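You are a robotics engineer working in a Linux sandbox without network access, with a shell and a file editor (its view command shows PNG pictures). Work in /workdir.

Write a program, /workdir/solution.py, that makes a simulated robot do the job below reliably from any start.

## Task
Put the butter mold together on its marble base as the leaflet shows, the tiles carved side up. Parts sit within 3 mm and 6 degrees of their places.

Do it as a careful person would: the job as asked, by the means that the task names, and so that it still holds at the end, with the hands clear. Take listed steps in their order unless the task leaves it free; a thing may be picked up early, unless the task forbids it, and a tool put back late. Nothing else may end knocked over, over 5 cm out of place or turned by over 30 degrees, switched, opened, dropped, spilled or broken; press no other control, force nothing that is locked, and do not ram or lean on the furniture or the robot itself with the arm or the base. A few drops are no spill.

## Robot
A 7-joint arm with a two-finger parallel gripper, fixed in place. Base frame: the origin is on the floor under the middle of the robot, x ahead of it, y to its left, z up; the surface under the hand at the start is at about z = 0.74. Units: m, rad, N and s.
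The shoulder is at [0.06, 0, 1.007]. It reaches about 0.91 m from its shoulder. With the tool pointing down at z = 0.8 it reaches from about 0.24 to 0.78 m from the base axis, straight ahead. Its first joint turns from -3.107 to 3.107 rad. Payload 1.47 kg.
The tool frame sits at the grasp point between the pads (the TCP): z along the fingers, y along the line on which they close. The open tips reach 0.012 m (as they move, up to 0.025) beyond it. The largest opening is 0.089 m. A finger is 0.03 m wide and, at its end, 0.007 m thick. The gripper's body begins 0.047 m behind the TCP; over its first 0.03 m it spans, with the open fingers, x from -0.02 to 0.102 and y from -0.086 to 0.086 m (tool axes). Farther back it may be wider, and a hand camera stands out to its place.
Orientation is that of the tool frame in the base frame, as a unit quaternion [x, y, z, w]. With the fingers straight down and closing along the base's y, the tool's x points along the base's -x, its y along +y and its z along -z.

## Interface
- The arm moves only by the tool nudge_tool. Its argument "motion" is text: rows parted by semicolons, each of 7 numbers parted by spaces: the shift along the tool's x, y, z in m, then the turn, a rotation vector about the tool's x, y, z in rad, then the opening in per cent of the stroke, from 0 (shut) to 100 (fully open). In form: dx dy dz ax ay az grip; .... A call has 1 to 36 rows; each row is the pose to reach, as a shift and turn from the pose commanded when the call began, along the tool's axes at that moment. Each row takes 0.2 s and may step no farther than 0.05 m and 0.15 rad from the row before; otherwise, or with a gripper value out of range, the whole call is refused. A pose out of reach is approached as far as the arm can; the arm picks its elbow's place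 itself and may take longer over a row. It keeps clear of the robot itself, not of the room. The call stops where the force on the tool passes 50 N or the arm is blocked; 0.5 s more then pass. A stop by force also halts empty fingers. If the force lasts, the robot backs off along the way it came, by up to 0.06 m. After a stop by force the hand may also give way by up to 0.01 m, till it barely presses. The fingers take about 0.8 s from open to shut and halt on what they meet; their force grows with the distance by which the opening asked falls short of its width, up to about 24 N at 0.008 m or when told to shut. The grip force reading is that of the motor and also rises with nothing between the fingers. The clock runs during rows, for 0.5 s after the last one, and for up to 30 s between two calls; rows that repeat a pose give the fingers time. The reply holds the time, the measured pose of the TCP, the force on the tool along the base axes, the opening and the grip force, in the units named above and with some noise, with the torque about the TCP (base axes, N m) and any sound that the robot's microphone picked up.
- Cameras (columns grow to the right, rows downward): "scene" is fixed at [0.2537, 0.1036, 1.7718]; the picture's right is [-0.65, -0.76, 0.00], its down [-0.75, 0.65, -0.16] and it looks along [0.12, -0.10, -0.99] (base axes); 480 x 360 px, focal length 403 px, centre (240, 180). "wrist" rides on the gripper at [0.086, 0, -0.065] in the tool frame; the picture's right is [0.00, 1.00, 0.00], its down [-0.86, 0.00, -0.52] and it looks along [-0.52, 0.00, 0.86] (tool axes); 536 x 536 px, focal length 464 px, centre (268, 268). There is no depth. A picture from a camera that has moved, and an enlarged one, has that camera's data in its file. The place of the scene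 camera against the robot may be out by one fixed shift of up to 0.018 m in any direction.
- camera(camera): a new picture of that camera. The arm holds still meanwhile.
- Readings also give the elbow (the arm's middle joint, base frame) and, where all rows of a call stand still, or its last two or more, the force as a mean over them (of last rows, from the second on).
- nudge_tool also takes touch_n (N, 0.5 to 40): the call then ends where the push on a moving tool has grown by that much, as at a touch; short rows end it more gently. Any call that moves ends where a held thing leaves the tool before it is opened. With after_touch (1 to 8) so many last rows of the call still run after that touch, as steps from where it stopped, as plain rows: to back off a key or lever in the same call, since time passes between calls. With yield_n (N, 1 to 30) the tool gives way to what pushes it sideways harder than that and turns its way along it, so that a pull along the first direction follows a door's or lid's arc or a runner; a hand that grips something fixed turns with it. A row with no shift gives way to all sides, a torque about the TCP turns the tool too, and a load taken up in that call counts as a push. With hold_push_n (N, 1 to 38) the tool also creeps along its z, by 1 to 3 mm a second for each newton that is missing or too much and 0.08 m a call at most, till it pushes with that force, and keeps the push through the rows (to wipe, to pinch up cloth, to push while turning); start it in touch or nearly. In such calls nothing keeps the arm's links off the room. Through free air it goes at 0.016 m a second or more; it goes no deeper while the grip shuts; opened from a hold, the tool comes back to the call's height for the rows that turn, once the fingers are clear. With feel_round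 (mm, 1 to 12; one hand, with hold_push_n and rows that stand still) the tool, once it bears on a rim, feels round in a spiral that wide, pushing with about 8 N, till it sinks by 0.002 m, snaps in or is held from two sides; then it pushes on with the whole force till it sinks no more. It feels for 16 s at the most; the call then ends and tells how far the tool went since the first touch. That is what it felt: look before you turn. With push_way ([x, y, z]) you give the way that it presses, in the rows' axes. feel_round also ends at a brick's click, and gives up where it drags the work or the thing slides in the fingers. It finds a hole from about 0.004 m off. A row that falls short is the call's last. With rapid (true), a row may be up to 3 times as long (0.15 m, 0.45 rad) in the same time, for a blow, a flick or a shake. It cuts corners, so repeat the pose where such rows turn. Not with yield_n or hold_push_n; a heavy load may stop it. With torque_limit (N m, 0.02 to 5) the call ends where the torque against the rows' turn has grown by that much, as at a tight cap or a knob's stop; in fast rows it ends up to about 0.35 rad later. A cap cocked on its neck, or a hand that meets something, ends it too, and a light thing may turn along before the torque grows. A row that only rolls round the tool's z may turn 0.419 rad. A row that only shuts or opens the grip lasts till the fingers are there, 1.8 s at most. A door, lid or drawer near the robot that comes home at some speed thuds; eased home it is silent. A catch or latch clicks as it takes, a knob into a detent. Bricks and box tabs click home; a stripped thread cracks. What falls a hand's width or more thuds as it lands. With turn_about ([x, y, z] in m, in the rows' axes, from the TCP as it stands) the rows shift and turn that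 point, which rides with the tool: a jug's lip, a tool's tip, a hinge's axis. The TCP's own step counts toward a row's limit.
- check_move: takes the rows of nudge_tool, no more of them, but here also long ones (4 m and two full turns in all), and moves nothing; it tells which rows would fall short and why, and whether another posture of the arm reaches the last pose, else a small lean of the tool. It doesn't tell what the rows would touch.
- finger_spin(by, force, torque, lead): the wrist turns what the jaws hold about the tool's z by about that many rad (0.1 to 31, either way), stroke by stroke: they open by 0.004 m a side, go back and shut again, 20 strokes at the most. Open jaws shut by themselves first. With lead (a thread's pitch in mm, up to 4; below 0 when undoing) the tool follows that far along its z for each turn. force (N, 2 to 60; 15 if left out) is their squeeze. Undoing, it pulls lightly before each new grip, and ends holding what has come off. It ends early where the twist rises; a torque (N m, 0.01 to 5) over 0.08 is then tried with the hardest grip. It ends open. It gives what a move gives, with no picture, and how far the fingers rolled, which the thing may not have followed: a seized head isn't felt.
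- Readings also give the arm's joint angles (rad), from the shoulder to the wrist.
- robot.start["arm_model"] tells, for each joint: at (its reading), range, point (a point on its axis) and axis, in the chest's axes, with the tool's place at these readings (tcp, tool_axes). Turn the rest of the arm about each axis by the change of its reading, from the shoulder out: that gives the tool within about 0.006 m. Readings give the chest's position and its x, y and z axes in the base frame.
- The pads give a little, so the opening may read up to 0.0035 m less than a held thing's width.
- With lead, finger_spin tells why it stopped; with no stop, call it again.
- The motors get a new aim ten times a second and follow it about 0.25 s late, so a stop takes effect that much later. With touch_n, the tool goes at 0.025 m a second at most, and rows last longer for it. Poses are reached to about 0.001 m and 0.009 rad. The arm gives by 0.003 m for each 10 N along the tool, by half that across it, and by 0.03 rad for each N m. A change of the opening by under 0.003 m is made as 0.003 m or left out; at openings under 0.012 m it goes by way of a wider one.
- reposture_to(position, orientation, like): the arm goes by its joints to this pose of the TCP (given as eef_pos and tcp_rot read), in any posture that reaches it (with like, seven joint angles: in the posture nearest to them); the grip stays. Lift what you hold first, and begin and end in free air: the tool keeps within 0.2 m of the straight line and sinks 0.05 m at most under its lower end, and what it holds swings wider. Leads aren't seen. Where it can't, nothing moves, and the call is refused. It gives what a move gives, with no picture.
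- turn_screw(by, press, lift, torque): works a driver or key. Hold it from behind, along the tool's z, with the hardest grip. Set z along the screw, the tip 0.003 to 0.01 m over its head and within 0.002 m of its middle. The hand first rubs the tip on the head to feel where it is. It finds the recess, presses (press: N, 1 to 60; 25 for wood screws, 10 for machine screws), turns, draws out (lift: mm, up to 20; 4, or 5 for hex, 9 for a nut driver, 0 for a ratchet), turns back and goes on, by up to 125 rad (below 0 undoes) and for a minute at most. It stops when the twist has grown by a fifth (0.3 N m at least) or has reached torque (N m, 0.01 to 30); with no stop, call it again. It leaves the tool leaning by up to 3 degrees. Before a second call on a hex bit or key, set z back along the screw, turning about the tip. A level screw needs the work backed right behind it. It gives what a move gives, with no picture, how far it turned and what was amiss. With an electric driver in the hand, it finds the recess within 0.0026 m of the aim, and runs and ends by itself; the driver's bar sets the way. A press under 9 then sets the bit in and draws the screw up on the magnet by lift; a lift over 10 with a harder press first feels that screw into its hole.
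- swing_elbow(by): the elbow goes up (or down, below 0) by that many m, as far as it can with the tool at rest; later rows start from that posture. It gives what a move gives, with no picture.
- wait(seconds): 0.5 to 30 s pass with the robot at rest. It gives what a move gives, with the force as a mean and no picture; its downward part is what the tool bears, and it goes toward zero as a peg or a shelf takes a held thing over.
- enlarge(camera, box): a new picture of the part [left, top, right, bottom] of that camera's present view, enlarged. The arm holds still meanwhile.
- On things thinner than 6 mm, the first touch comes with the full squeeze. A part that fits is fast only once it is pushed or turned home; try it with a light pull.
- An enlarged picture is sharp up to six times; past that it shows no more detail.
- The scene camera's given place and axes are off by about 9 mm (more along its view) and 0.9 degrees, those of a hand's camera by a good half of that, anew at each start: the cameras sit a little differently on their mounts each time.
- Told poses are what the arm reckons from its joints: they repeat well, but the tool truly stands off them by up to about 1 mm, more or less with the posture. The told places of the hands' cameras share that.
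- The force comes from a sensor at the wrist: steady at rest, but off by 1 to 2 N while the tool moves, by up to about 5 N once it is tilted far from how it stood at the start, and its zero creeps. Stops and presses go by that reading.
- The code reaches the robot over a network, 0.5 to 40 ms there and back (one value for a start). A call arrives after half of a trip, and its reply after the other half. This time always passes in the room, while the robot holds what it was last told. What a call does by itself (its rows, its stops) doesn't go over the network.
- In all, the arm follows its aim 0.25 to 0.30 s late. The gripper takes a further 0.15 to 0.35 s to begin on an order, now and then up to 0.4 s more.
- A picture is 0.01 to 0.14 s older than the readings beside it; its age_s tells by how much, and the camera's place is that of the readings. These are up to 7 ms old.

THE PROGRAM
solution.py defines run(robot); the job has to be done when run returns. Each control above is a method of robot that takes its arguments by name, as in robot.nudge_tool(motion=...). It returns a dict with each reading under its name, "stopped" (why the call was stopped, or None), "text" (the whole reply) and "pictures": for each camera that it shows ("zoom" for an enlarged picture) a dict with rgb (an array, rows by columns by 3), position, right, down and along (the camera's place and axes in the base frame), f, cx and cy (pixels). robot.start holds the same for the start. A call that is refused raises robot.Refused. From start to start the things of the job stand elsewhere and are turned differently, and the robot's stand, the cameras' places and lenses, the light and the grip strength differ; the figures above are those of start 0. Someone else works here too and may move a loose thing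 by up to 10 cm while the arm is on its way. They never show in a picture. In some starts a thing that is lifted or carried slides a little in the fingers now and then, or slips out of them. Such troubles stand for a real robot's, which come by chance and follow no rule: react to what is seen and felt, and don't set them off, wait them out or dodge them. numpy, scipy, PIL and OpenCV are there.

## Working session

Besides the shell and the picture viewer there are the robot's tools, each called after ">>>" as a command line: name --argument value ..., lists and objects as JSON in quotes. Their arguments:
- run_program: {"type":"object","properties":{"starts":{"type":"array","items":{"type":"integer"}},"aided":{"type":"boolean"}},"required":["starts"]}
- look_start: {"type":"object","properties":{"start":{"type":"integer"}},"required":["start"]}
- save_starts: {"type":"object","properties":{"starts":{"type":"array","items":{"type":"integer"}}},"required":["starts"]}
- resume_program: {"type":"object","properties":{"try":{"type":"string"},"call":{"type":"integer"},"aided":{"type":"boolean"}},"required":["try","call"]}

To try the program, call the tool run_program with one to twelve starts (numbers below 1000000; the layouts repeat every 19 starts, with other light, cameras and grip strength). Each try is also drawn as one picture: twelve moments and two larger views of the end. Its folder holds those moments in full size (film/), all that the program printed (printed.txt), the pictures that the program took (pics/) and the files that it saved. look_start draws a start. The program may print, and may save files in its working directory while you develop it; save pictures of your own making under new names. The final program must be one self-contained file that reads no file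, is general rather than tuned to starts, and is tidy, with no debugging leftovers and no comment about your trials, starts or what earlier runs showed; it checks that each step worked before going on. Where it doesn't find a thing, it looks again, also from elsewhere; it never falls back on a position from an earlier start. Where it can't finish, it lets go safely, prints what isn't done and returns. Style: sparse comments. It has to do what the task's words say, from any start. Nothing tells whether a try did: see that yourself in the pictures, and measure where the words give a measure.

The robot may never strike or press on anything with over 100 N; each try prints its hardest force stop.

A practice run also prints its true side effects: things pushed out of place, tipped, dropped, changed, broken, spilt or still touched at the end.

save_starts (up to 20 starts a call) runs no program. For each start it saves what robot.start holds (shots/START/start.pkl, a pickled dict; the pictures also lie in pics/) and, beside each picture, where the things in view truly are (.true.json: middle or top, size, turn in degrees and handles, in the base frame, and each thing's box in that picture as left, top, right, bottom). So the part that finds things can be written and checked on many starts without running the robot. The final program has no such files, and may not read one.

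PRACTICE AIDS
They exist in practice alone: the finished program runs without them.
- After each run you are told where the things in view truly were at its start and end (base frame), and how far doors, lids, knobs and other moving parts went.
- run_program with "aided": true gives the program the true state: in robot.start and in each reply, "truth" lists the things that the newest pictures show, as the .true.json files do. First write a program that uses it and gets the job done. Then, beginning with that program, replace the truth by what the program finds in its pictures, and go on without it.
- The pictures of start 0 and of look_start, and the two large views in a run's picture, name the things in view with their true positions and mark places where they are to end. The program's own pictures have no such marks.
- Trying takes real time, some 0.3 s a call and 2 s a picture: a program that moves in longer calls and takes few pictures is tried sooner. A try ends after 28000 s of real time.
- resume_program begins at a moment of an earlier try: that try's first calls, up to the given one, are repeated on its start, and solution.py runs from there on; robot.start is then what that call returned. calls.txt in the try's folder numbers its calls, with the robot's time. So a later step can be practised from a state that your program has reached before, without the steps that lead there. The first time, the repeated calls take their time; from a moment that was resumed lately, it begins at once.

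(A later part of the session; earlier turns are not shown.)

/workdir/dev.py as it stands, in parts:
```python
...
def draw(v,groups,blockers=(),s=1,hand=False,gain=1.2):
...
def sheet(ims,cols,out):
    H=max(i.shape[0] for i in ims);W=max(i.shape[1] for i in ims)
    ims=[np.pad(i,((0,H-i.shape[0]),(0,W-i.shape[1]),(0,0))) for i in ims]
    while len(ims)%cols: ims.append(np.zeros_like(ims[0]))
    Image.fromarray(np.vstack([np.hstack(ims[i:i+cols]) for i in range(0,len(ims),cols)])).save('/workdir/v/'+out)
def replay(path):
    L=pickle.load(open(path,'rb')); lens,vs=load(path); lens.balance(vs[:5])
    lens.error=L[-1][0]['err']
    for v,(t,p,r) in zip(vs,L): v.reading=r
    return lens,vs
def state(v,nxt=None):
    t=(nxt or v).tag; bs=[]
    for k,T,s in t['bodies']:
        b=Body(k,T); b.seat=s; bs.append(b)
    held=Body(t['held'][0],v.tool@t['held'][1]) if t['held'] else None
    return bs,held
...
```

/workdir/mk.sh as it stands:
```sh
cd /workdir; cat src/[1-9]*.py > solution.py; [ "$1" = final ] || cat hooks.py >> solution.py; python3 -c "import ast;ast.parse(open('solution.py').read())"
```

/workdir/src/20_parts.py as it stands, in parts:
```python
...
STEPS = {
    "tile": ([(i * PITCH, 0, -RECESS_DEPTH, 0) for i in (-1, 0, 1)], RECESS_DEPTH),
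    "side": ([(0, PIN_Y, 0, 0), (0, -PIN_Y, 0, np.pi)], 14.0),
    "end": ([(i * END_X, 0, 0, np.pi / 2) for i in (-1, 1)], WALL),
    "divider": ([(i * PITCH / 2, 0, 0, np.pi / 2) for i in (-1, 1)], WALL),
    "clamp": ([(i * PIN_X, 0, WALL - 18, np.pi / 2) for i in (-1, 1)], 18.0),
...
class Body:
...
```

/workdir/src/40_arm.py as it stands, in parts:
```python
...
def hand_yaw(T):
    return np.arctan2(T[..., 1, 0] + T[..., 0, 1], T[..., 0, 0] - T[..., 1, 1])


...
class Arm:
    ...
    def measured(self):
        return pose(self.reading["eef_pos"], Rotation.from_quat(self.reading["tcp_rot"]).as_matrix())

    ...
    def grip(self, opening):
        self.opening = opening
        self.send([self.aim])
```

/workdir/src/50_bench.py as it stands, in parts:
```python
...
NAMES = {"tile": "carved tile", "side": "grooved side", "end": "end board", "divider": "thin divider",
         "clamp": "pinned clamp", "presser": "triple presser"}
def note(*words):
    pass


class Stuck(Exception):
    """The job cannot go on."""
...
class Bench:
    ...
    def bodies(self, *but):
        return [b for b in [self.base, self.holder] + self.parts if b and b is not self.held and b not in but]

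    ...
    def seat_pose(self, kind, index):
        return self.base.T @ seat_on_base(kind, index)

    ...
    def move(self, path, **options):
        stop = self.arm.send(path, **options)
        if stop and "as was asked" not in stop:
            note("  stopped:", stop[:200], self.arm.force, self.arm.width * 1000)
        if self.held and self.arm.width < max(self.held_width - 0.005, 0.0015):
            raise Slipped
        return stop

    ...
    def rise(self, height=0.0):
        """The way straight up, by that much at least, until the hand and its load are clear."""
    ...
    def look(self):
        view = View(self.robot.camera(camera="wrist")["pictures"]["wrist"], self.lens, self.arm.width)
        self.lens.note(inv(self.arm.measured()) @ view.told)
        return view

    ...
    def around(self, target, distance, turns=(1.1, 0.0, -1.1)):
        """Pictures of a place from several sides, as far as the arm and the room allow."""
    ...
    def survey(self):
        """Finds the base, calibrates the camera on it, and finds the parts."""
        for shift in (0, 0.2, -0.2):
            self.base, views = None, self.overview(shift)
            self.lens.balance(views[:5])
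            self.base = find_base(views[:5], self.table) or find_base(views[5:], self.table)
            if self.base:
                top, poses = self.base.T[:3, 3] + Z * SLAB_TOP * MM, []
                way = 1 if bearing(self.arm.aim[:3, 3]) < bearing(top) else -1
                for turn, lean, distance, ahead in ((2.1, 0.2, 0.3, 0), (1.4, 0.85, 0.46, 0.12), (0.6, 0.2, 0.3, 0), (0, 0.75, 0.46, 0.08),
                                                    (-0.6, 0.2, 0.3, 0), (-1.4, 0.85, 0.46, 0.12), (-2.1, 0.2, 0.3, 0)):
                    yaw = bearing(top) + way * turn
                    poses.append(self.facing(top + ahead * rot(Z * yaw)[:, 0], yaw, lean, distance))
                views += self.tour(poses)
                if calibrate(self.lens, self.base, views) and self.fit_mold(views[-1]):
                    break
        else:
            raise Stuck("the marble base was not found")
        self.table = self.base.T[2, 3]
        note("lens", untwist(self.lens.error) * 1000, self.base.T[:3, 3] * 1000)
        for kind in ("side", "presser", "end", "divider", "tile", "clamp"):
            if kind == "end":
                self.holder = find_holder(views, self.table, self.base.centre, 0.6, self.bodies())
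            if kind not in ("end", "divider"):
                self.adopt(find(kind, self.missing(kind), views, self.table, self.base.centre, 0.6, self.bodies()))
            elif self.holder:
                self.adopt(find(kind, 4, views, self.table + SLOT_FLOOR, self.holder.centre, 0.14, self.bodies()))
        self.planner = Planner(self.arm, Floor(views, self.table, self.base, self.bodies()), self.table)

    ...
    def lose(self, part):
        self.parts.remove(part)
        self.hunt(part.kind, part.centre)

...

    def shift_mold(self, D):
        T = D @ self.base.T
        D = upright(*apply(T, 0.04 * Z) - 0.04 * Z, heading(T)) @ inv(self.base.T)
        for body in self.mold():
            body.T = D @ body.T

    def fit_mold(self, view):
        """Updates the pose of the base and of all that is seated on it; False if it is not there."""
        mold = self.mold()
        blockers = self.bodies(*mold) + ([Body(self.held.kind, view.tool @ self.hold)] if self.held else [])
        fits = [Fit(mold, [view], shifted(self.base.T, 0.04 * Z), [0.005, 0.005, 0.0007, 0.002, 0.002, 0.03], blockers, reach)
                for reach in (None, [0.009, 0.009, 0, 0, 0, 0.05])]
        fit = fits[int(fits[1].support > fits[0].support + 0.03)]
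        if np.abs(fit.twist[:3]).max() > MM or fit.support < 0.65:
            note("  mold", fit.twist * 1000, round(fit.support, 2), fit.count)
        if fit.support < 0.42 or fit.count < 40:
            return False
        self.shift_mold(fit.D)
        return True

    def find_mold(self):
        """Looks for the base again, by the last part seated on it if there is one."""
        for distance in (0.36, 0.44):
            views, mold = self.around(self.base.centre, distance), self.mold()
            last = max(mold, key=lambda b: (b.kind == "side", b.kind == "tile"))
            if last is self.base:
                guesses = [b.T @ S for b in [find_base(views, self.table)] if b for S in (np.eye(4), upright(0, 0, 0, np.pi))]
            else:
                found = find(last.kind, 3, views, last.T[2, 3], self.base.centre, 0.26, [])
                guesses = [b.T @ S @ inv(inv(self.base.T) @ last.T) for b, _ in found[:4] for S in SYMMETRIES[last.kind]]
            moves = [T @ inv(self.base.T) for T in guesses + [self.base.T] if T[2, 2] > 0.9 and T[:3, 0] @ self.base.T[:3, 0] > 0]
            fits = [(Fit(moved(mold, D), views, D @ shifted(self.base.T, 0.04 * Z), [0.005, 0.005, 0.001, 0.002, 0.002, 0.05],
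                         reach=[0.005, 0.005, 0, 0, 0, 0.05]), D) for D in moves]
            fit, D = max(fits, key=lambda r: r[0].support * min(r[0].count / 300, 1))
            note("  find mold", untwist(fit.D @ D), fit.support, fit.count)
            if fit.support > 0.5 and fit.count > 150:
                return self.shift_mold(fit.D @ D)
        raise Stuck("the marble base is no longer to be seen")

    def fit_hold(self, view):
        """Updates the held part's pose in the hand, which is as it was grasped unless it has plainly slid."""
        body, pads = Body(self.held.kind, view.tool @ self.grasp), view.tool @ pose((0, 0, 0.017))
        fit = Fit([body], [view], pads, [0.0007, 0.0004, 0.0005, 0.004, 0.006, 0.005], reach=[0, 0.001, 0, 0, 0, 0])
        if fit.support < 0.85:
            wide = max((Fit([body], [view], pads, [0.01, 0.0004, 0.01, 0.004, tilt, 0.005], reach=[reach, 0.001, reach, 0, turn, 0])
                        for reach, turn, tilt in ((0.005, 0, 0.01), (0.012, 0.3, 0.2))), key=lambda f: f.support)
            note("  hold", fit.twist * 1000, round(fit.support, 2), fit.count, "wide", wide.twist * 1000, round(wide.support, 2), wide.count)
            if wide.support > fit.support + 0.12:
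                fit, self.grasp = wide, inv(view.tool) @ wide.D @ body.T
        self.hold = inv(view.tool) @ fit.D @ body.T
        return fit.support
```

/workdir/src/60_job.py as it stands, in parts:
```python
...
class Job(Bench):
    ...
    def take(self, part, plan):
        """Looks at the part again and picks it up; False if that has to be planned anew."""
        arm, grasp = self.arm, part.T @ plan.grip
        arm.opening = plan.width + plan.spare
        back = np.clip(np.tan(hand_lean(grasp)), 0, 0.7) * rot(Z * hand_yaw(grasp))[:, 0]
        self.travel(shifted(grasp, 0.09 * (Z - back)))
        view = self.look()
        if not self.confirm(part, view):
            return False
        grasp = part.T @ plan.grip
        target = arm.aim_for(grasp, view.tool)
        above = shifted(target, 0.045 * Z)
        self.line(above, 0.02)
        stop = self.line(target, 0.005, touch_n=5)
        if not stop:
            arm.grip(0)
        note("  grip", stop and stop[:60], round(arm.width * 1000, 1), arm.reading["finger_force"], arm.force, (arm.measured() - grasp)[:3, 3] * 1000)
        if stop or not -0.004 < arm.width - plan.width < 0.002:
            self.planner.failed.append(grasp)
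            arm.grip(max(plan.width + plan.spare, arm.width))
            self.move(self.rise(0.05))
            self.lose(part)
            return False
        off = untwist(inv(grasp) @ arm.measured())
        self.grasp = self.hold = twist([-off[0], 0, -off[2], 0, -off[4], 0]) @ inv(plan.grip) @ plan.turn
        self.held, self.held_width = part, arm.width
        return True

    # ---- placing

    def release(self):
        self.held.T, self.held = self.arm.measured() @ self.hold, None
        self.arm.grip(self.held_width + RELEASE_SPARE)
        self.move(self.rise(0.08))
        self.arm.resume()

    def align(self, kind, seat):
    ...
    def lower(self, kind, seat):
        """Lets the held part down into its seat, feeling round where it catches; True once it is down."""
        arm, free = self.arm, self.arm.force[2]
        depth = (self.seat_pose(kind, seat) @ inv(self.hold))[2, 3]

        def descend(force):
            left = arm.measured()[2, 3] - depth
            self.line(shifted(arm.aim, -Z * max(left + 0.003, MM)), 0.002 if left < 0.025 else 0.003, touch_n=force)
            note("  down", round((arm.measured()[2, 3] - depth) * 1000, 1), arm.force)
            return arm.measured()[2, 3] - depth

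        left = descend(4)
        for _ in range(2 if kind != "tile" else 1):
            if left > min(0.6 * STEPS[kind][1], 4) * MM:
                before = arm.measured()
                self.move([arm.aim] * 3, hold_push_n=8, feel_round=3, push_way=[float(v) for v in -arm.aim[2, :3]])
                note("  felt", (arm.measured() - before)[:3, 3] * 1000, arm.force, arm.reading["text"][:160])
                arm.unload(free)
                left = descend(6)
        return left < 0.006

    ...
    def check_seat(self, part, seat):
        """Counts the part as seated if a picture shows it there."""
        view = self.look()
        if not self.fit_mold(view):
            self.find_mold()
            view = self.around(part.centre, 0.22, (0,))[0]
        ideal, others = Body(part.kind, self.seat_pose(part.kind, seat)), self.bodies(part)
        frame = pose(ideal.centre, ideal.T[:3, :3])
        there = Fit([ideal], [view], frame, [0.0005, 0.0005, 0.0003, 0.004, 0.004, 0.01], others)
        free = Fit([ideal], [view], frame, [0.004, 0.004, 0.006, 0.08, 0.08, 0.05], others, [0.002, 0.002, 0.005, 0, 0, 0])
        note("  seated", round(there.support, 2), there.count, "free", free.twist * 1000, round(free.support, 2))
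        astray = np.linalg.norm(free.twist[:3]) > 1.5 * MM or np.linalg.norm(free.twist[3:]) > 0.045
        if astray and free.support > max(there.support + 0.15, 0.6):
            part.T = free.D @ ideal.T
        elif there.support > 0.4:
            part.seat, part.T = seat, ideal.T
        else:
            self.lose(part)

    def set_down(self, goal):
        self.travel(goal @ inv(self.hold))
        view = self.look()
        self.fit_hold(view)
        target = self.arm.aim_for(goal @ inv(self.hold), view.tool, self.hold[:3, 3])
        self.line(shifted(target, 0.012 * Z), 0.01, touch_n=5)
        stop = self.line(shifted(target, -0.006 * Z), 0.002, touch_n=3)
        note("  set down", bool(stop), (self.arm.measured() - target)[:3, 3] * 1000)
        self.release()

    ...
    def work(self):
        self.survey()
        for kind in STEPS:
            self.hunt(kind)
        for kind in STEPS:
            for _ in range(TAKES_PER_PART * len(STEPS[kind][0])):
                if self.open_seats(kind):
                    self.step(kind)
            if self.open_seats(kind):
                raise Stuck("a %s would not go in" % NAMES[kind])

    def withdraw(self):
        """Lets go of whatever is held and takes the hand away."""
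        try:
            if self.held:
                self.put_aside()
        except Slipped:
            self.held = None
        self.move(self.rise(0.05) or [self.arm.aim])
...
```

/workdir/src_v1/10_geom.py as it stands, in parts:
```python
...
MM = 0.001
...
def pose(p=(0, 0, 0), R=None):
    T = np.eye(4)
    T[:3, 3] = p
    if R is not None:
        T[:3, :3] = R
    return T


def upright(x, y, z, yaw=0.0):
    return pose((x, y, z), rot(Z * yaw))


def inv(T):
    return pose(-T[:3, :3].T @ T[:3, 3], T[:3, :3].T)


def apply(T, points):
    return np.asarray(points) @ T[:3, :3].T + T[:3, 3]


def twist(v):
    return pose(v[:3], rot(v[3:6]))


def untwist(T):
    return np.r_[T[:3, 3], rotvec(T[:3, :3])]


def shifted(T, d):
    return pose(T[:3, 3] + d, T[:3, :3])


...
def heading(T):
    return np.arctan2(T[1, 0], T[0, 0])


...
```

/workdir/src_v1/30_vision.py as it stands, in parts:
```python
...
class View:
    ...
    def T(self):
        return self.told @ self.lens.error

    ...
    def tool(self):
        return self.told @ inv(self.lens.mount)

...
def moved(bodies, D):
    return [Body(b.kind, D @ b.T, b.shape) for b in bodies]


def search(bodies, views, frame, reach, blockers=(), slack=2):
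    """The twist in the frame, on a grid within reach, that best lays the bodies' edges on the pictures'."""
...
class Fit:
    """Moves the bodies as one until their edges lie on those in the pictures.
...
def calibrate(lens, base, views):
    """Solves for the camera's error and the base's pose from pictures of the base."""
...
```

```bash
cd /workdir; cut -c1-170 runs/014_start6/notes.txt | grep -v -E "steer|found" ; cat runs/014_start6/printed.txt
```

```text
[15] lens [ 2.6 -0.2  0.9 -2.5  1.2  2.8] [432.3 -59.4 740.2]
[15] tile [558.8 191.5 749.5] seat 1 cost 0.2 lean -0 t 41.6
[16]   seen [-0.1 -0.4 -0.3 -4.7  0.1  2.7] 0.99
[16]   grip None 41.3 27.7 [ 0.2 -0.2  0.4] [-0.1 -0.3  0.3]
[18]   down 0.5 [-0.3 -0.1  1.4]
[19]   seated 0.93 152 free [ 0.   0.1  0.8 -7.3 -1.6  1.3] 0.92
[19] tile [625.6  48.  748.2] seat 0 cost 0.3 lean 0 t 77.2
[20]   seen [-1.   0.3 -0.4 -2.2  0.1  0.4] 0.84
[20]   grip None 40.9 27.4 [-0.1  0.1  0.1] [-0.  -1.6  1.1]
[22]   hold [ 0.2  0.5 -0.2 -1.5  7.4  3.3] 0.6 156 wide [ 0.4  0.5 -0.4 -0.8 39.5  2.4] 0.87 156
[23]   hold [-0.   0.  -0.  -0.4 -0.8  1.3] 0.83 156 wide [-0.   0.  -0.  -0.5 -1.1  1.2] 0.83 156
[23]   down 0.6 [-0.2  0.2  0.8]
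[24]   seated 0.79 152 free [  1.2  -0.1  -2.3   4.4 -17.2   0.8] 0.95
[24] tile [537.  274.1 749.2] seat 2 cost 0.3 lean -0 t 100.3
[25]   seen [ 1.  -0.   0.2  0.   0.9 -1.1] 1.0
[25]   grip None 40.9 27.5 [-0.1  0.1  0.5] [-0.5 -0.1 -0.8]
[26]   hold [ 0.   0.5  0.6 -0.4  8.5  0.4] 0.78 157 wide [-0.1  0.5  0.9 -1.3  0.8  0.8] 0.92 157
[28]   down 1.9 [-0.6 -0.2 -0.4]
[28]   felt [-2.2 -1.7 -2.5] [-0.7  6.7  9. ] time: 138.6
eef_pos: [0.4089, -0.0179, 0.7878]
tcp_rot: [0.534, 0.846, 0.003, 0.003]
force: [-0.7, 6.7, 9.0]
mean force: [-0.13, -0.22, 7.66]
torque: [-0.01, 0.
[28]   down -0.4 [2.  1.9 0.1]
[29]   mold [-0.3  1.4 -0.2 -0.4  1.4 -0.5] 0.9 401
[29]   seated 0.95 152 free [ 0.4  0.4  1.7 -4.1 -7.2 -6.1] 0.92
[29] tile [ 452.5 -100.9  765.6] seat 0 cost 0.5 lean -1 t 143.9
[30]   seen [-0.4  1.9  0.5  1.   3.3 10. ] 0.77
[30]   grip None 41.3 27.6 [ 0.  -0.3  0.4] [-0.6  0.4  0.4]
[31]   hold [-0.   0.1 -0.2  0.7  2.2  0.1] 0.59 149 wide [-0.1  0.4 -1.1  1.9 49.1 -2.7] 0.85 158
[32]   hold [ 0.1  0.1 -0.1  1.6  2.6 -3. ] 0.84 158 wide [ 0.1  0.1 -0.1  1.6  4.4 -3.1] 0.85 158
[33]   down 0.8 [-0.3  0.5  0.3]
[34]   seated 0.94 152 free [-0.5  0.2  1.4  0.6 20.7 -8.6] 0.96
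[34] side [410.3 144.6 765.8] seat 0 cost 0.0 lean 0 t 167.7
[35]   seen [-0.6  0.  -1.2  1.2  2.3 -1.2] 0.96
[35]   grip None 12.9 27.6 [-0.4  0.   1. ] [-0.6  0.5  0.2]
[37]   down 11.3 [-0.3  0.2 -0.5]
[37]   felt [ -1.7   1.  -12.8] [ 0.9 -6.6  4.2] time: 204.9
eef_pos: [0.4036, -0.0712, 0.8163]
tcp_rot: [0.847, -0.531, 0.003, -0.005]
force: [0.9, -6.6, 4.2]
mean force: [-0.34, -0.31, 6.41]
torque: [-0.18, 
[37]   down -1.5 [-0.6 -0.5  1.8]
[38]   mold [ 1.3  1.1  0.1  0.4  0.4 -5.3] 0.69 484
[38]   seated 0.99 272 free [ 0.1 -0.  -0.1  9.9  0.6 -0.9] 0.99
[38] side [375.  289.7 764.8] seat 1 cost 0.0 lean -0 t 209.6
[39]   seen [ 0.4 -0.2 -0.1  0.2 -2.9 -3.3] 0.96
[39]   grip None 12.9 27.9 [-0.5  0.1  0.4] [-0.4  0.5 -0.8]
[41]   hold [ 0.1  0.4  0.4  1.2 -1.4  0.8] 0.77 109 wide [-0.2  0.4  0.7  1.4  1.2  1. ] 0.79 111
[41]   down -0.1 [-0.6  0.   0.2]
[42]   seated 0.97 270 free [  0.1  -0.3   0.2 -15.4  -0.5   2. ] 0.98
[42] end [ 538.3 -271.5  769.9] seat 0 cost 0.0 lean 0 t 235.8
[43]   seen [-0.8  0.3  0.4 -1.8 -1.  -4.5] 0.76
[43]   grip None 8.9 27.6 [0.1 0.  0.2] [0.  0.9 0.4]
[46]   down 0.9 [-0.3  0.3  0.9]
[47]   seated 0.93 90 free [-0.  -0.2 -3.2  2.8  8.9 -2.1] 0.92
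[47] end [ 536.8 -311.6  769.8] seat 1 cost 0.0 lean 0 t 259.5
[48]   seen [ 0.8 -0.2  0.3  1.   1.  -8. ] 0.8
[48]   grip None 8.9 28.1 [0.  0.  0.2] [-0.2  0.3  0.3]
[51]   down 47.5 [-0.2  0.1  0.2]
[51]   stopped: stopped in row 3: it sank and bears again, or is held from two sides; the commanded pose is now the measured one [-0.5 -0.1  0.5] 8.9
[51]   felt [ -0.1   0.6 -46.6] [-0.5 -0.1  0.5] time: 283.1
eef_pos: [0.3972, 0.0066, 0.8101]
tcp_rot: [0.975, 0.224, 0.003, 0.0]
force: [-0.5, -0.1, 0.5]
mean force: [-0.73, 0.64, 3.13]
torque: [0.04, -0.02,
[51]   down 0.8 [-0.2  0.   0.4]
[52]   seated 1.0 90 free [  1.2   0.2  -1.5  -0.1 -22.2   1.7] 1.0
[52] divider [ 535.4 -351.4  769.9] seat 0 cost 0.0 lean -0 t 288.0
[53]   seen [-0.4  0.2  0.2 -1.8 -0.7  2.1] 0.81
[53]   grip None 5.0 26.4 [0.  0.1 0.1] [-0.3  0.6 -1.1]
[54]   hold [ 0.1  0.4 -0.   0.   1.6  0.3] 0.82 71 wide [-0.4  0.4  0.7 -0.6 17.9  0. ] 0.83 71
[56]   down 0.6 [0.1 0.1 0.9]
[57]   seated 0.95 62 free [ -0.1   0.1   0.7   2.4 -12.7   2.7] 1.0
[57] divider [ 534.  -391.4  770. ] seat 1 cost 0.0 lean -0 t 314.5
[58]   seen [-0.8  0.1  0.2 -4.1 -0.6 -0.5] 0.82
[58]   grip None 5.0 26.7 [-0.2  0.   0.1] [ 0.3 -0.1  0.6]
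[60]   down 1.1 [0.  0.3 0.7]
[61]   seated 0.99 84 free [  0.9  -0.1  -0.4   4.2 -16.6  -7.3] 0.97
[61] clamp [ 590.8 -145.7  755.2] seat 0 cost 0.2 lean 0 t 338.2
[62]   seen [ 0.1  0.2 -0.2  0.2 -0.2 -7.2] 0.88
[62]   grip None 11.9 27.6 [-0.2  0.4  0.2] [-0.4  1.1 -1.1]
[64]   down 15.5 [-0.7  0.1  0.4]
[64]   stopped: stopped in row 3: it sank and bears again, or is held from two sides; the commanded pose is now the measured one [-0.3  0.   0.3] 11.9
[64]   felt [ -0.5  -0.4 -15.9] [-0.3  0.   0.3] time: 358.1
eef_pos: [0.4671, -0.1393, 0.8358]
tcp_rot: [0.975, 0.224, 0.002, 0.001]
force: [-0.3, 0.0, 0.3]
mean force: [-2.21, 0.78, 5.17]
torque: [-0.03, -0.
[64]   down -0.5 [-2.   0.7  4.3]
[65]   seated 0.86 134 free [ 2.7  0.5 -3.9  9.3 18.3  0.4] 0.84
[65] clamp [ 348.2 -291.1  755.6] seat 1 cost 0.2 lean -0 t 363.2
[66]   seen [-0.3  0.3  0.2 -0.1 -0.   3.7] 0.99
[66]   grip None 11.9 27.5 [-0.1  0.3  0.3] [-0.7  0.2 -0.5]
[68]   down 0.5 [0.  0.2 0.4]
[69]   seated 0.85 134 free [  0.7  -0.5  -1.  -12.6 -14.2  -0.8] 0.9
[69] presser [ 360.8 -424.2  770. ] seat 0 cost 0.0 lean 0 t 387.7
[70]   seen [-0.1 -0.2 -0.4 -2.9 -1.5 -1.8] 0.84
[70]   grip None 22.1 28.6 [-0.8  0.8  1.2] [ 0.7 -0.6 -0.4]
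[72]   mold [ 0.3  0.2 -0.4  0.4  0.3  5.4] 0.63 435
[73]   mold [ 0.4 -0.1 -1.2 -0.1 -0.2  7.1] 0.24 392
[73]   down 1.3 [-0.2  0.2  0.3]
[74]   mold [ 0.7 -0.3 -0.5  0.3 -1.5  6.1] 0.44 636
[74]   seated 0.43 340 free [  0.8   0.1  -2.   16.3 -10.3  25.2] 0.53
[74] wall 508 {'cam': 35, 'move': 429, 'n': 156, 'sim': 414}
```

View /workdir/runs/014_start6/film.png

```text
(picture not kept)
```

```bash
cd /workdir; python3 - <<'E'
exec(open('dev.py').read())
lens,vs=replay('runs/014_start6/log.pkl')
ims=[]
for i in (17,21,22,31):
    v=vs[i]; bs,held=state(v)
    pads=v.tool@pose((0,0,.017))
    f=Fit([held],[v],pads,[0.0007,0.0004,0.0005,0.004,0.006,0.005],reach=[0,.001,0,0,0,0])
    print(i,f.twist*1000,f.support)
    b=moved([held],f.D)[0]
    ims.append(draw(v,[b],[],2,gain=1.5)[560:980,300:740])
ims2=[]
for i in (72,73,74):
    v=vs[i]; bs,held=state(v,vs[i+1] if i==72 else None); al=bs+([held] if held else [])
    ims2.append(draw(v,al,al,1))
sheet(ims,4,'a.png'); sheet(ims2,3,'b.png')
a,b=Image.open('v/a.png'),Image.open('v/b.png'); c=Image.new('RGB',(1760,420+536)); c.paste(a,(0,0)); c.paste(b,(0,420)); c.save('v/a.png')
E
cut -c1-150 runs/014_start1/notes.txt | grep -E "^\[" | grep -v -E "steer|found|grip None|stopped: stopped in row 3"
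```

```text
17 [-0.41  0.52  0.47 -2.28 -0.88  1.57] 0.9358974358974359
21 [-0.16  0.25 -0.25 -0.25  5.83  0.99] 0.40875912408759124
22 [ 0.12  0.2  -0.37 -0.38  2.22 -0.39] 0.8717948717948718
31 [-0.02  0.17 -0.22  0.77  1.99  0.64] 0.6064516129032258
[15] lens [3.6 2.9 7.  2.4 0.7 2.5] [326.  443.6 739.3]
[15] tile [166.7 633.6 748. ] seat 1 cost 0.2 lean 0 t 42.0
[16]   seen [ 0.7 -0.1  0.7 -0.1  4.7  8.5] 0.95
[17]   hold [ 0.  -0.  -0.4  1.9  3.1 -2.5] 0.8 130 wide [ 0.2  0.  -0.6  2.4 12.7 -3.3] 0.8 130
[17]   mold [ 0.  -0.3  1.3  0.8  0.1  0.5] 0.96 289
[19]   down 0.3 [0.2 0.2 0.6]
[20]   seated 0.97 152 free [  0.4   0.4   0.3 -14.5   3.6  -0.9] 0.95
[20] tile [184.6 395.1 748.6] seat 0 cost 0.3 lean 0 t 79.7
[21]   seen [-0.   0.1  0.4  3.6  0.3 -4.6] 0.95
[22]   mold [-0.5  0.2 -1.   0.1  0.6 -1.5] 0.92 265
[23]   hold [ 0.1 -0.  -0.2  0.4  6.  -0.1] 0.72 130 wide [ 0.4  0.  -0.5 -0.4 14.6  0.6] 0.74 129
[23]   down 0.4 [-0.3  0.   0.7]
[24]   seated 0.94 152 free [-0.4  0.3  1.4  8.9  9.5  3. ] 0.97
[24] tile [258.6 681.5 746.8] seat 2 cost 0.3 lean 0 t 100.2
[25]   seen [-0.5 -0.   1.8  1.2  5.1 -2.9] 0.96
[26]   hold [-0.5  0.  -0.5  1.6  0.4 -2.1] 0.83 132 wide [-0.4  0.  -0.6  1.7  0.8 -2.5] 0.84 132
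[27]   hold [-0.6 -0.  -0.3  1.1  1.1 -1.6] 0.78 132 wide [ -0.4  -0.   -1.    0.8 -14.7  -1.5] 0.8 130
[27]   down 0.1 [-0.1 -0.6  1.4]
[28]   seated 0.93 152 free [ 0.9 -0.4  1.1  1.8  4.5  3.1] 0.93
[28] side [444.6 535.9 763.6] seat 1 cost 0.0 lean 0 t 123.9
[29]   seen [-0.1 -0.1  0.5  0.8  1.8  0.5] 0.95
[30]   hold [ 0.2 -0.  -0.3 -0.2  1.9  0.4] 0.82 96 wide [ 0.3 -0.  -0.4 -0.3  2.2  0.5] 0.85 95
[31]   hold [ 0.3 -0.  -0.3 -0.2  1.1  0.6] 0.82 95 wide [ 0.4 -0.  -0.5 -0.2  0.2  0.7] 0.84 95
[31]   down -0.5 [-0.3  0.1  0.1]
[32]   seated 0.93 265 free [ -0.1  -0.1  -0.5 -11.2  -5.4   1.6] 0.95
[32] side [ 43.8 673.  764.6] seat 0 cost 0.0 lean -0 t 148.3
[33]   seen [ 1.1 -0.3 -0.  -0.4  0.3 -3.9] 0.96
[34]   mold [ 1.4 -0.2  0.7  1.9  0.4  3.3] 0.71 868
[35]   hold [ 0.4  0.  -0.4 -0.2 -0.  -0.7] 0.84 95 wide [ 0.4  0.  -0.5 -0.2 -0.5 -0.7] 0.85 96
[35]   mold [-0.3 -0.4  0.4  1.   0.8 -0. ] 0.61 489
[36]   mold [-0.1 -0.  -0.1  1.4 -0.3 -0.5] 0.6 490
[36]   down 11.7 [ 0.1 -0.7 -0.2]
[36]   felt [ -0.2  -0.2 -12.2] [-0.3 -0.2  0.1] time: 172.5
[36]   down -0.6 [-0.6 -0.1  0.1]
[37]   seated 0.99 264 free [-0.2 -0.2 -0.3  3.5  1.2 -0.6] 0.99
[37] end [518.8 319.5 769.9] seat 0 cost 0.0 lean 0 t 177.4
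[38]   seen [ 1.1 -0.7  0.4  0.1  1.1 -6.6] 0.76
[41]   down 0.6 [0.  0.1 0.3]
[42]   seated 0.98 90 free [  0.6   0.1  -0.4   0.8 -17.   -4.2] 1.0
[42] end [488.7 345.9 769.9] seat 1 cost 0.0 lean 0 t 202.8
[43]   seen [ 0.8 -0.2  0.6 -0.6  0.5 -9.4] 0.78
[46]   down 47.4 [-0.3  0.7 -0.9]
[46]   felt [ -2.7  -4.9 -47. ] [1.9 7.7 6. ] time: 239.0
[46]   down 0.4 [ 0.3  0.7 -0.1]
[47]   mold [-3.   1.8 -0.2 -0.2 -0.2 16.6] 0.8 894
[47]   seated 0.84 90 free [  0.6   0.3   0.1  -3.7 -17.1 -15.1] 0.97
[47] divider [579.2 267.2 770.7] seat 0 cost 0.0 lean 0 t 243.8
[48]   seen [  1.1   0.1   0.2   4.6   0.5 -16.3] 0.76
[50]   hold [ 0.2 -0.1  0.   0.2  0.8 -1.4] 0.85 73 wide [ 0.9  0.  -1.1  0.7  0.3 -1. ] 0.85 71
[51]   hold [ 0.3 -0.   0.1  1.   0.2 -1.6] 0.82 72 wide [ 0.4 -0.  -0.   1.  -0.1 -1.6] 0.82 72
[51]   down 0.5 [-0.1  0.8  0.1]
[52]   seated 0.95 84 free [ 0.1  0.2  0.4 -1.4 -1.8 19.1] 0.67
[52] divider [549.1 293.4 770. ] seat 1 cost 0.0 lean 0 t 270.4
[53]   seen [ 0.9  1.   0.1  7.   0.  14.4] 0.57
[55]   hold [ 0.2 -0.1 -0.1  0.8  1.  -1.5] 0.82 73 wide [ 0.5 -0.  -0.7  1.   6.6 -1.6] 0.86 73
[56]   hold [ 0.1 -0.  -0.2 -2.2  1.6 -1. ] 0.67 73 wide [ 0.5 -0.  -0.7 -1.8  3.3 -0.7] 0.71 73
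[56]   down 0.1 [-0.3  0.8 -0.5]
[57]   seated 0.95 108 free [  0.3  -0.5   0.1 -10.2  -6.6  -4.4] 0.96
[57] clamp [264.6 312.5 756. ] seat 1 cost 0.2 lean -0 t 296.1
[58]   seen [ 0.3  0.1 -0.5 -0.3  0.1 -2.3] 0.71
[60]   down 0.3 [-0.2  0.7  0.1]
[61]   seated 0.82 134 free [ 0.1  0.3  0.1  6.8  3.3 -3.8] 0.88
[61] clamp [689.5 339.9 755.4] seat 0 cost 0.2 lean 0 t 317.9
[62]   seen [ 0.8 -0.2 -0.  -0.3 -0.2  0.3] 0.9
[63]   hold [ 0.1 -0.1 -0.4 -1.5 -3.1  0.4] 0.78 69 wide [ 0.5 -0.  -1.  -1.6 -3.5  1. ] 0.83 69
[64]   hold [ 0.3 -0.  -0.6 -0.7 -2.7 -0.1] 0.78 69 wide [ 0.8 -0.  -1.4 -0.9  2.2  0.6] 0.83 69
[65]   hold [ 0.3 -0.  -0.7 -0.6 -2.6 -0.2] 0.83 69 wide [ 0.7 -0.  -1.4 -0.9  1.7  0.1] 0.83 69
[65]   down -0.0 [-0.5  0.5 -0.2]
[66]   seated 0.78 134 free [-0.6  0.2  0.5 21.6 -5.1 -0.3] 0.83
[66] presser [551.6  87.5 771.2] seat 0 cost 0.0 lean -0 t 342.6
[67]   seen [ 0.8  0.1 -1.1  5.  -0.8  0.6] 0.92
[67]   grip stopped in row 9: the force on the tool changed by as much a 37.9 0.3 [-0.6  0.2  0.1] [ 0.3 -1.6 14.4]
[67]   hunt presser 0 [0.6 0.1 0.8]
[70] presser [529.8 133.6 769.3] seat 0 cost 0.0 lean -0 t 358.2
[71]   seen [-0.8 -0.6  0.2  4.   0.4 -1.2] 0.92
[72]   hold [ 0.2  0.  -0.3 -0.4  5.5  0.9] 0.8 195 wide [ 0.8  0.  -0.3 -1.   6.3  0.7] 0.98 196
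[73]   hold [-0.  -0.   0.2 -1.7  1.6  0.5] 0.84 196 wide [-0.  -0.   0.3 -1.5  2.1  0.6] 0.84 196
[74]   hold [-0.  -0.   0.2 -1.8  0.   0.3] 0.83 196 wide [-0.  -0.   0.2 -1.7  0.4  0.4] 0.83 196
[74]   down -0.4 [-0.2  0.7 -2.2]
[75]   seated 0.67 346 free [  0.2  -0.7   1.3   1.1 -13.8   1.6] 0.81
[75] wall 481 {'cam': 34, 'move': 401, 'n': 152, 'sim': 391}
```

View /workdir/v/a.png

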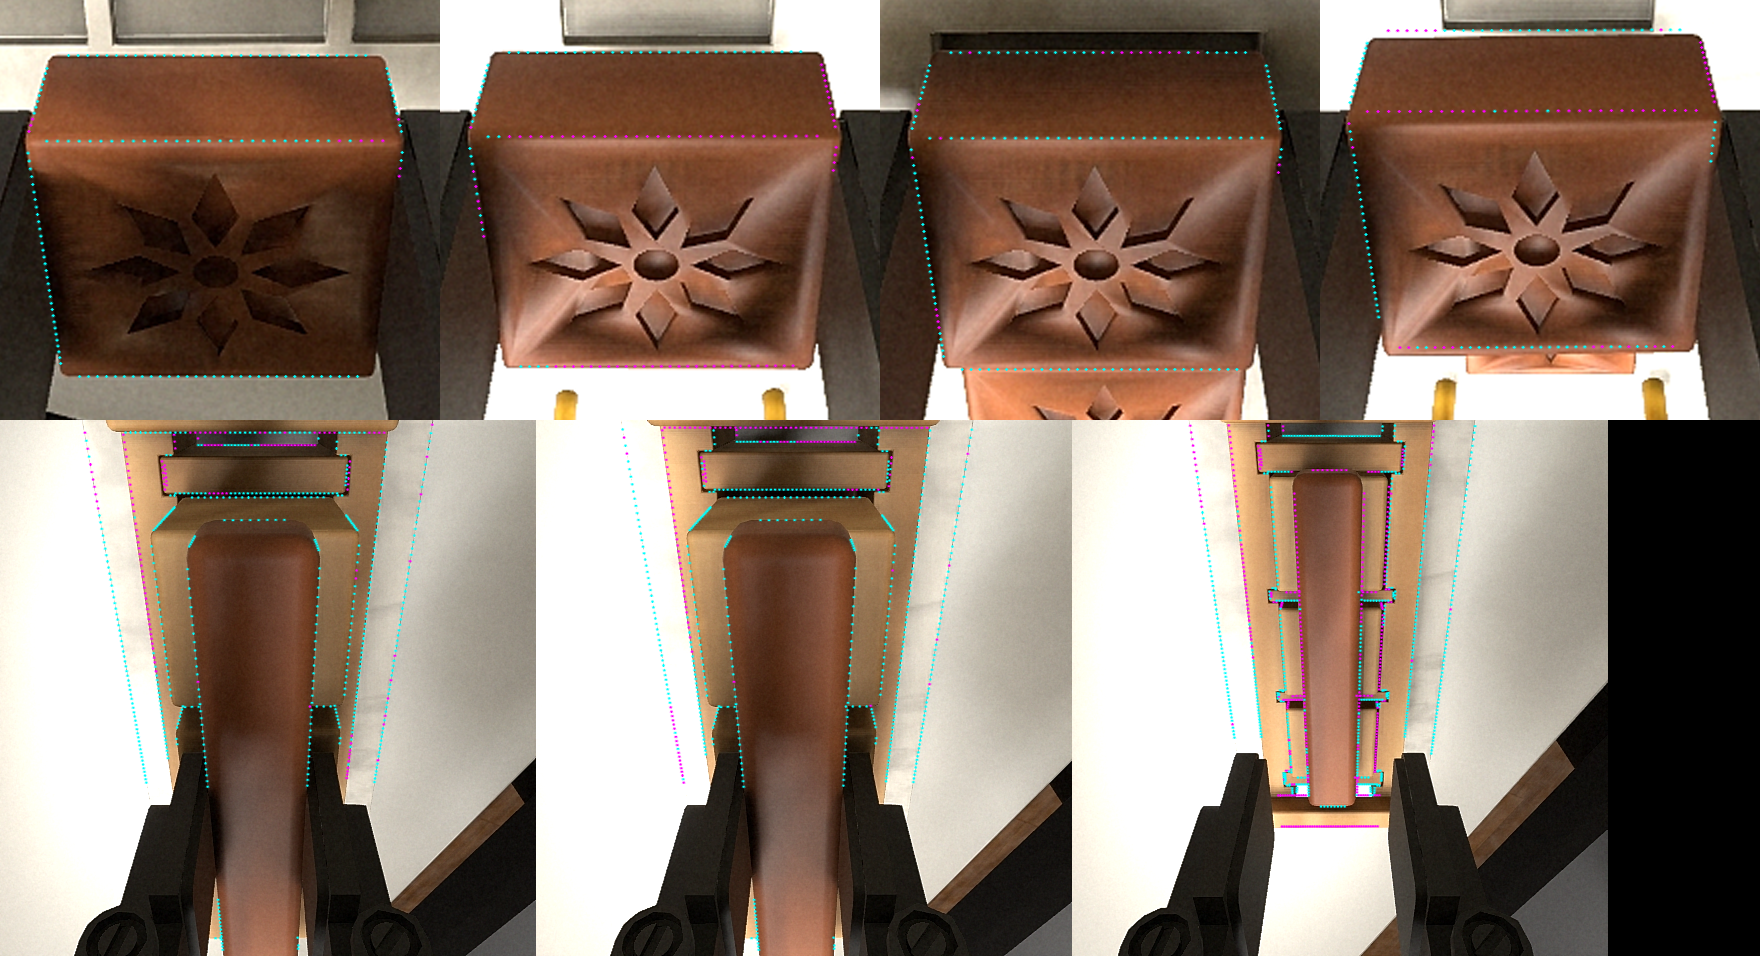

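```bash
cd /workdir; python3 - <<'E'
exec(open('dev.py').read())
lens,vs=replay('runs/014_start6/log.pkl')
for i in range(17,75):
    b=state(vs[i])[0][0]; print(i,np.round(b.T[:3,3]*1000,1),round(heading(b.T)*1000,1),end=' | ') if i%3==0 or i>70 else None
print()
for i in (69,71,72,73,74):
    v=vs[i]; bs,held=state(v); al=bs+([held] if held else [])
    print(i)
    for b in bs:
        if b.kind in('base','side','end','clamp') and (b.seat is not None or b.kind=='base'):
            f=Fit([b],[v],pose(b.centre,bs[0].T[:3,:3]),[.003,.003,.0005,.003,.003,.03],[o for o in al if o is not b],[.002,.002,0,0,0,.02])
            if f.count>30: print('   ',b.kind,b.seat,f.twist*1000,round(f.support,2),f.count)
E
```

```text
18 [432.4 -59.1 740.5] 2027.3 | 21 [432.4 -59.1 740.4] 2028.1 | 24 [431.6 -59.6 740.4] 2029.7 | 27 [432.1 -58.9 740.2] 2027.9 | 30 [430.5 -60.  740.2] 2023.9 | 33 [430.2 -60.5 740.2] 2024.7 | 36 [430.1 -60.6 740.3] 2027.2 | 39 [428.5 -59.6 740.6] 2020.0 | 42 [428.4 -59.3 740.5] 2018.6 | 45 [428.9 -59.2 740.1] 2020.5 | 48 [429.1 -59.1 740.4] 2020.5 | 51 [428.8 -59.3 740.3] 2019.8 | 54 [428.8 -59.5 740.6] 2019.4 | 57 [428.9 -59.1 740.4] 2020.2 | 60 [429.  -59.4 740.2] 2020.5 | 63 [429.  -59.4 740.3] 2020.1 | 66 [429.2 -59.6 740.8] 2021.3 | 69 [428.8 -59.8 740.3] 2018.4 | 71 [428.8 -59.6 740. ] 2019.9 | 72 [428.7 -59.5 739.7] 2019.0 | 73 [428.3 -59.4 739.3] 2018.4 | 74 [428.3 -59.4 739.3] 2018.4 | 
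69
    base None [ 0.1  -0.01 -0.19 -0.52  0.69  1.8 ] 0.96 114
    side 0 [ 0.08 -0.03 -0.39 -0.47  0.64  5.15] 0.91 253
    side 1 [ 0.33 -0.19 -0.28  2.42  1.24  5.52] 0.99 243
    end 1 [ 0.3  -0.14  0.05  0.22  0.44  0.19] 0.99 72
71
    base None [-0.01  0.16 -0.54  0.02  0.39  1.91] 0.93 153
    side 0 [ 0.17  0.26 -0.02 -0.12 -0.07  3.66] 0.94 36
    side 1 [ 0.39 -0.18  0.   -0.16  0.02  2.23] 1.0 31
    end 0 [-0.09 -0.21  0.1   0.01 -0.49  1.02] 0.97 86
72
    base None [-0.01  0.27 -1.04  0.08  0.08  4.72] 0.75 132
    side 0 [ 0.73  0.38 -0.09 -0.15 -0.25  5.97] 0.9 83
    side 1 [ 0.16  0.11  0.03 -0.11  0.1   7.96] 0.93 76
    end 0 [ 0.03 -0.13  0.2  -0.01  1.39 -2.79] 0.94 86
    clamp 0 [-0.01 -0.   -0.    0.   -0.   -1.77] 0.94 53
73
    base None [ 0.02 -0.09 -0.77  0.01 -0.27 -4.  ] 0.1 130
    side 0 [ 0.91  0.08 -0.09 -0.16 -0.24  8.83] 0.61 82
    side 1 [ 1.15 -0.06  0.01 -0.05  0.08 13.71] 0.92 74
    end 0 [-0.21 -0.46 -0.17  0.05 -0.08 -7.71] 0.95 77
    clamp 0 [-0.42  0.   -0.    0.   -0.01 -8.7 ] 1.0 53
74
    base None [-0.   -0.11 -0.74  0.05  0.17 -2.63] 0.15 136
    side 0 [ 0.38 -0.04 -0.16 -0.07  0.17  9.96] 0.66 124
    side 1 [ 0.37 -0.36 -0.12 -0.16  0.48 11.26] 0.86 119
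    end 0 [-0.01 -0.03  0.    0.   -1.33 -8.12] 0.92 65
    clamp 1 [ 1.22 -0.    0.02  0.09  0.01 -9.13] 1.0 62
```

```bash
cd /workdir; python3 - <<'E'
p='/workdir/src/50_bench.py'; s=open(p).read()
a=s.index("    def shift_mold"); b=s.index("    def fit_mold")
s=s[:a]+'''    def place_mold(self, T):
        self.base.T = upright(*apply(T, 0.04 * Z) - 0.04 * Z, heading(T))
        for part in self.mold()[1:]:
            part.T = self.seat_pose(part.kind, part.seat)

'''+s[b:]
s=s.replace('''        mold = self.mold()
        blockers = self.bodies(*mold)''','''        self.place_mold(shifted(self.base.T, Z * (self.table - self.base.T[2, 3]) / 2))
        mold = self.mold()
        blockers = self.bodies(*mold)''')
s=s.replace("        self.shift_mold(fit.D)\n","        self.place_mold(fit.D @ self.base.T)\n").replace("return self.shift_mold(fit.D @ D)","return self.place_mold(fit.D @ D @ self.base.T)")
s=s.replace('''                if calibrate(self.lens, self.base, views) and self.fit_mold(views[-1]):
                    break
        else:
            raise Stuck("the marble base was not found")
        self.table = self.base.T[2, 3]
''','''                if calibrate(self.lens, self.base, views):
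                    self.table = self.base.T[2, 3]
                    if self.fit_mold(views[-1]):
                        break
        else:
            raise Stuck("the marble base was not found")
''')
s=s.replace('''            note("  hold", fit.twist * 1000, round(fit.support, 2), fit.count, "wide", wide.twist * 1000, round(wide.support, 2), wide.count)
            if wide.support > fit.support + 0.12:
''','''            if fit.support < 0.7 or wide.support > fit.support + 0.12:
                note("  hold", round(fit.support, 2), fit.count, "wide", wide.twist * 1000, round(wide.support, 2), wide.count)
            if wide.support > fit.support + 0.12:
''')
open(p,'w').write(s)
p='/workdir/src/60_job.py'; s=open(p).read()
a=s.index("        if not stop:\n            arm.grip(0)"); b=s.index("    # ---- placing")
s=s[:a]+'''        note("  approach stopped", arm.force, (arm.measured() - grasp)[:3, 3] * 1000) if stop else None
        if stop or not self.pinch(part, plan):
            self.planner.failed.append(grasp)
            arm.grip(max(plan.width + plan.spare, arm.width))
            self.move(self.rise(0.05))
            self.lose(part)
        return self.held is part

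    def pinch(self, part, plan):
        """Shuts the fingers and checks, by their opening and by sight, that they have the part."""
        self.arm.grip(0)
        if not -0.004 < self.arm.width - plan.width < 0.002:
            note("  wrong width", self.arm.width * 1000)
            return False
        view = self.look()
        off = untwist(inv(part.T @ plan.grip) @ view.tool)
        body = Body(part.kind, view.tool @ twist([-off[0], 0, -off[2], 0, -off[4], 0]) @ inv(plan.grip) @ plan.turn)
        pads = upright(*apply(view.tool, 0.017 * Z), hand_yaw(view.tool))
        fit = Fit([body], [view], pads, [0.002, 0.0004, 0.0006, 0.004, 0.006, 0.005], self.bodies(part), [0.004, 0.001, 0, 0, 0, 0])
        note("  pinch", round(self.arm.width * 1000, 1), fit.twist * 1000, round(fit.support, 2), fit.count)
        if fit.support < 0.35:
            return False
        self.grasp = self.hold = inv(view.tool) @ fit.D @ body.T
        self.held, self.held_width = part, self.arm.width
        return True

'''+s[b:]
s=s.replace("if left > min(0.6 * STEPS[kind][1], 4) * MM:","if left > min(0.45 * STEPS[kind][1], 4) * MM:")
s=s.replace('''note("  felt", (arm.measured() - before)[:3, 3] * 1000, arm.force, arm.reading["text"][:160])''','''note("  felt", (arm.measured() - before)[:3, 3] * 1000, arm.force, (arm.reading["stopped"] or "")[18:70])''')
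a=s.index("        ideal, others = Body("); b=s.index("    def set_down")
s=s[:a]+'''        T = self.seen_at_seat(part, seat, view)
        if T is None:
            self.lose(part)
        else:
            part.T, part.seat = T, seat if np.allclose(T, self.seat_pose(part.kind, seat)) else None

    def seen_at_seat(self, part, seat, view):
        """The seat's pose if the part is in it, the part's pose if it stands proud, None if it is not there."""
        ideal, others = Body(part.kind, self.seat_pose(part.kind, seat)), self.bodies(part)
        frame = upright(*ideal.centre, heading(ideal.T))
        there = Fit([ideal], [view], frame, [0.0005, 0.0005, 0.0004, 0.004, 0.004, 0.01], others, [0.0007, 0.0007, 0, 0, 0, 0])
        free = Fit([ideal], [view], frame, [0.002, 0.002, 0.006, 0.08, 0.08, 0.05], others, [0.001, 0.001, 0.007, 0, 0, 0])
        note("  seated", round(there.support, 2), there.count, "free", free.twist * 1000, round(free.support, 2))
        proud = free.twist[2] > 2 * MM or free.twist[2] > 0.6 * MM and np.linalg.norm(free.twist[3:5]) > 0.045
        if proud and free.support > max(there.support + 0.15, 0.6):
            return free.D @ ideal.T
        return ideal.T if there.support > 0.4 or there.count < 30 else None

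'''+s[b:]
s=s.replace('''                raise Stuck("a %s would not go in" % NAMES[kind])
''','''                raise Stuck("a %s would not go in" % NAMES[kind])
        self.inspect()

    def inspect(self):
        """A last look at the whole mold."""
        for view in self.around(self.base.centre + 0.04 * Z, 0.3, (0,)):
            if not self.fit_mold(view):
                print("The finished mold does not look as it should.")
''')
open(p,'w').write(s)
E
sed -i 's/if stop and "as was asked" not in stop:/if stop and "as was asked" not in stop and "feel_round" not in options:/' src/50_bench.py
cat > sm.py <<'E'
import sys,re,glob,os
for d in sorted(glob.glob('runs/%s_start*'%sys.argv[1]),key=os.path.getmtime):
    if len(sys.argv)>2 and d.split('start')[1] not in sys.argv[2:]: continue
    L=open(d+'/notes.txt').read().splitlines() if os.path.exists(d+'/notes.txt') else []
    out=[];felt=[];cur='';n=0;started=False;mins={}
    for l in L:
        t=re.sub(r'\s+',' ',l); w=t.split(' ')
        if len(w)<2: continue
        k=w[1]; num=lambda x:[float(v) for v in re.findall(r'-?\d+\.\d*|-?\d+',x)]
        if k in('tile','side','end','divider','clamp','presser'):
            cur=k;n+=1;started=True
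            if 'seat None' in t or not re.search(r'lean -?[0-9] ',t): out.append(t)
        elif k=='felt': felt.append(cur[:3])
        elif k in('steer','down','lens'): pass
        elif k=='found':
            if started or float(w[-1])<0.55: out.append(t)
        elif k=='seen':
            q=float(w[-1]); mins['seen']=min(mins.get('seen',1),q)
            if q<0.55 or max(map(abs,num(t)[1:4]))>3: out.append(cur+t)
        elif k=='pinch':
            q=float(w[-2]); mins['pinch']=min(mins.get('pinch',1),q)
            if q<0.6 or abs(num(t)[2])>2: out.append(cur+t)
        elif k=='seated':
            q=float(w[2]); mins['seat']=min(mins.get('seat',1),q)
            if q<0.65 or float(w[-1])>q+0.15: out.append(cur+t)
        elif k=='mold':
            q=float(w[-2]); mins['mold']=min(mins.get('mold',1),q)
            if q<0.5: out.append(cur+t)
        elif k=='hold':
            if float(w[-2])<0.6 or max(map(abs,num(t)[3:6]))>3: out.append(cur+t)
        elif k=='wall': mins['wall']=w[2]
        else: out.append(cur+t[:170])
    pr=open(d+'/printed.txt').read().strip()
    print('==',d[5:],'takes',n,'felt',','.join(felt),' '.join('%s %s'%kv for kv in mins.items()),pr[-400:])
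    for o in out[:int(os.environ.get('N',14))]: print('   ',o)
E
sh mk.sh; python3 sm.py 014
```

```text
== 014_start1 takes 13 felt sid,end seen 0.57 mold 0.6 seat 0.67 wall 481 
    tile[16] grip None 40.7 27.6 [ 0.2 -0.1 0.3] [-0.3 -0.4 1.2]
    tile[17] hold [ 0. -0. -0.4 1.9 3.1 -2.5] 0.8 130 wide [ 0.2 0. -0.6 2.4 12.7 -3.3] 0.8 130
    tile[21] grip None 40.7 27.4 [-0.1 0. -0.2] [0.1 0.7 0.8]
    tile[23] hold [ 0.1 -0. -0.2 0.4 6. -0.1] 0.72 130 wide [ 0.4 0. -0.5 -0.4 14.6 0.6] 0.74 129
    tile[25] grip None 40.7 28.1 [0. 0. 0.3] [ 1.3 -0.1 0.7]
    side[29] grip None 12.7 28.3 [-0.7 0.1 0. ] [ 0.8 -0. 0.7]
    side[33] grip None 12.7 27.8 [ 0.3 -0.3 -0.3] [-0.5 -0.1 -0.7]
    side[36] stopped: stopped in row 3: it sank and bears again, or is held from two sides; the commanded pose is now the measured one [-0.3 -0.2 0.1] 12.7
    sideeef_pos: [0.3045, 0.4273, 0.8106]
    sidetcp_rot: [0.463, 0.887, 0.002, -0.003]
    sideforce: [-0.3, -0.2, 0.1]
    sidemean force: [-0.12, -1.63, 3.62]
    sidetorque: [-0.01, -
    end[38] grip None 8.8 27.9 [-0.3 -0.1 -0.3] [-0.3 0.8 -0.4]
== 014_start6 takes 13 felt til,sid,end,cla seen 0.76 seat 0.43 mold 0.24 wall 508 
    tile[16] grip None 41.3 27.7 [ 0.2 -0.2 0.4] [-0.1 -0.3 0.3]
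    tile[20] grip None 40.9 27.4 [-0.1 0.1 0.1] [-0. -1.6 1.1]
    tile[22] hold [ 0.2 0.5 -0.2 -1.5 7.4 3.3] 0.6 156 wide [ 0.4 0.5 -0.4 -0.8 39.5 2.4] 0.87 156
    tile[24] seated 0.79 152 free [ 1.2 -0.1 -2.3 4.4 -17.2 0.8] 0.95
    tile[25] grip None 40.9 27.5 [-0.1 0.1 0.5] [-0.5 -0.1 -0.8]
    tile[26] hold [ 0. 0.5 0.6 -0.4 8.5 0.4] 0.78 157 wide [-0.1 0.5 0.9 -1.3 0.8 0.8] 0.92 157
    tileeef_pos: [0.4089, -0.0179, 0.7878]
    tiletcp_rot: [0.534, 0.846, 0.003, 0.003]
    tileforce: [-0.7, 6.7, 9.0]
    tilemean force: [-0.13, -0.22, 7.66]
    tiletorque: [-0.01, 0.
    tile[30] grip None 41.3 27.6 [ 0. -0.3 0.4] [-0.6 0.4 0.4]
    side[35] grip None 12.9 27.6 [-0.4 0. 1. ] [-0.6 0.5 0.2]
    sideeef_pos: [0.4036, -0.0712, 0.8163]
```

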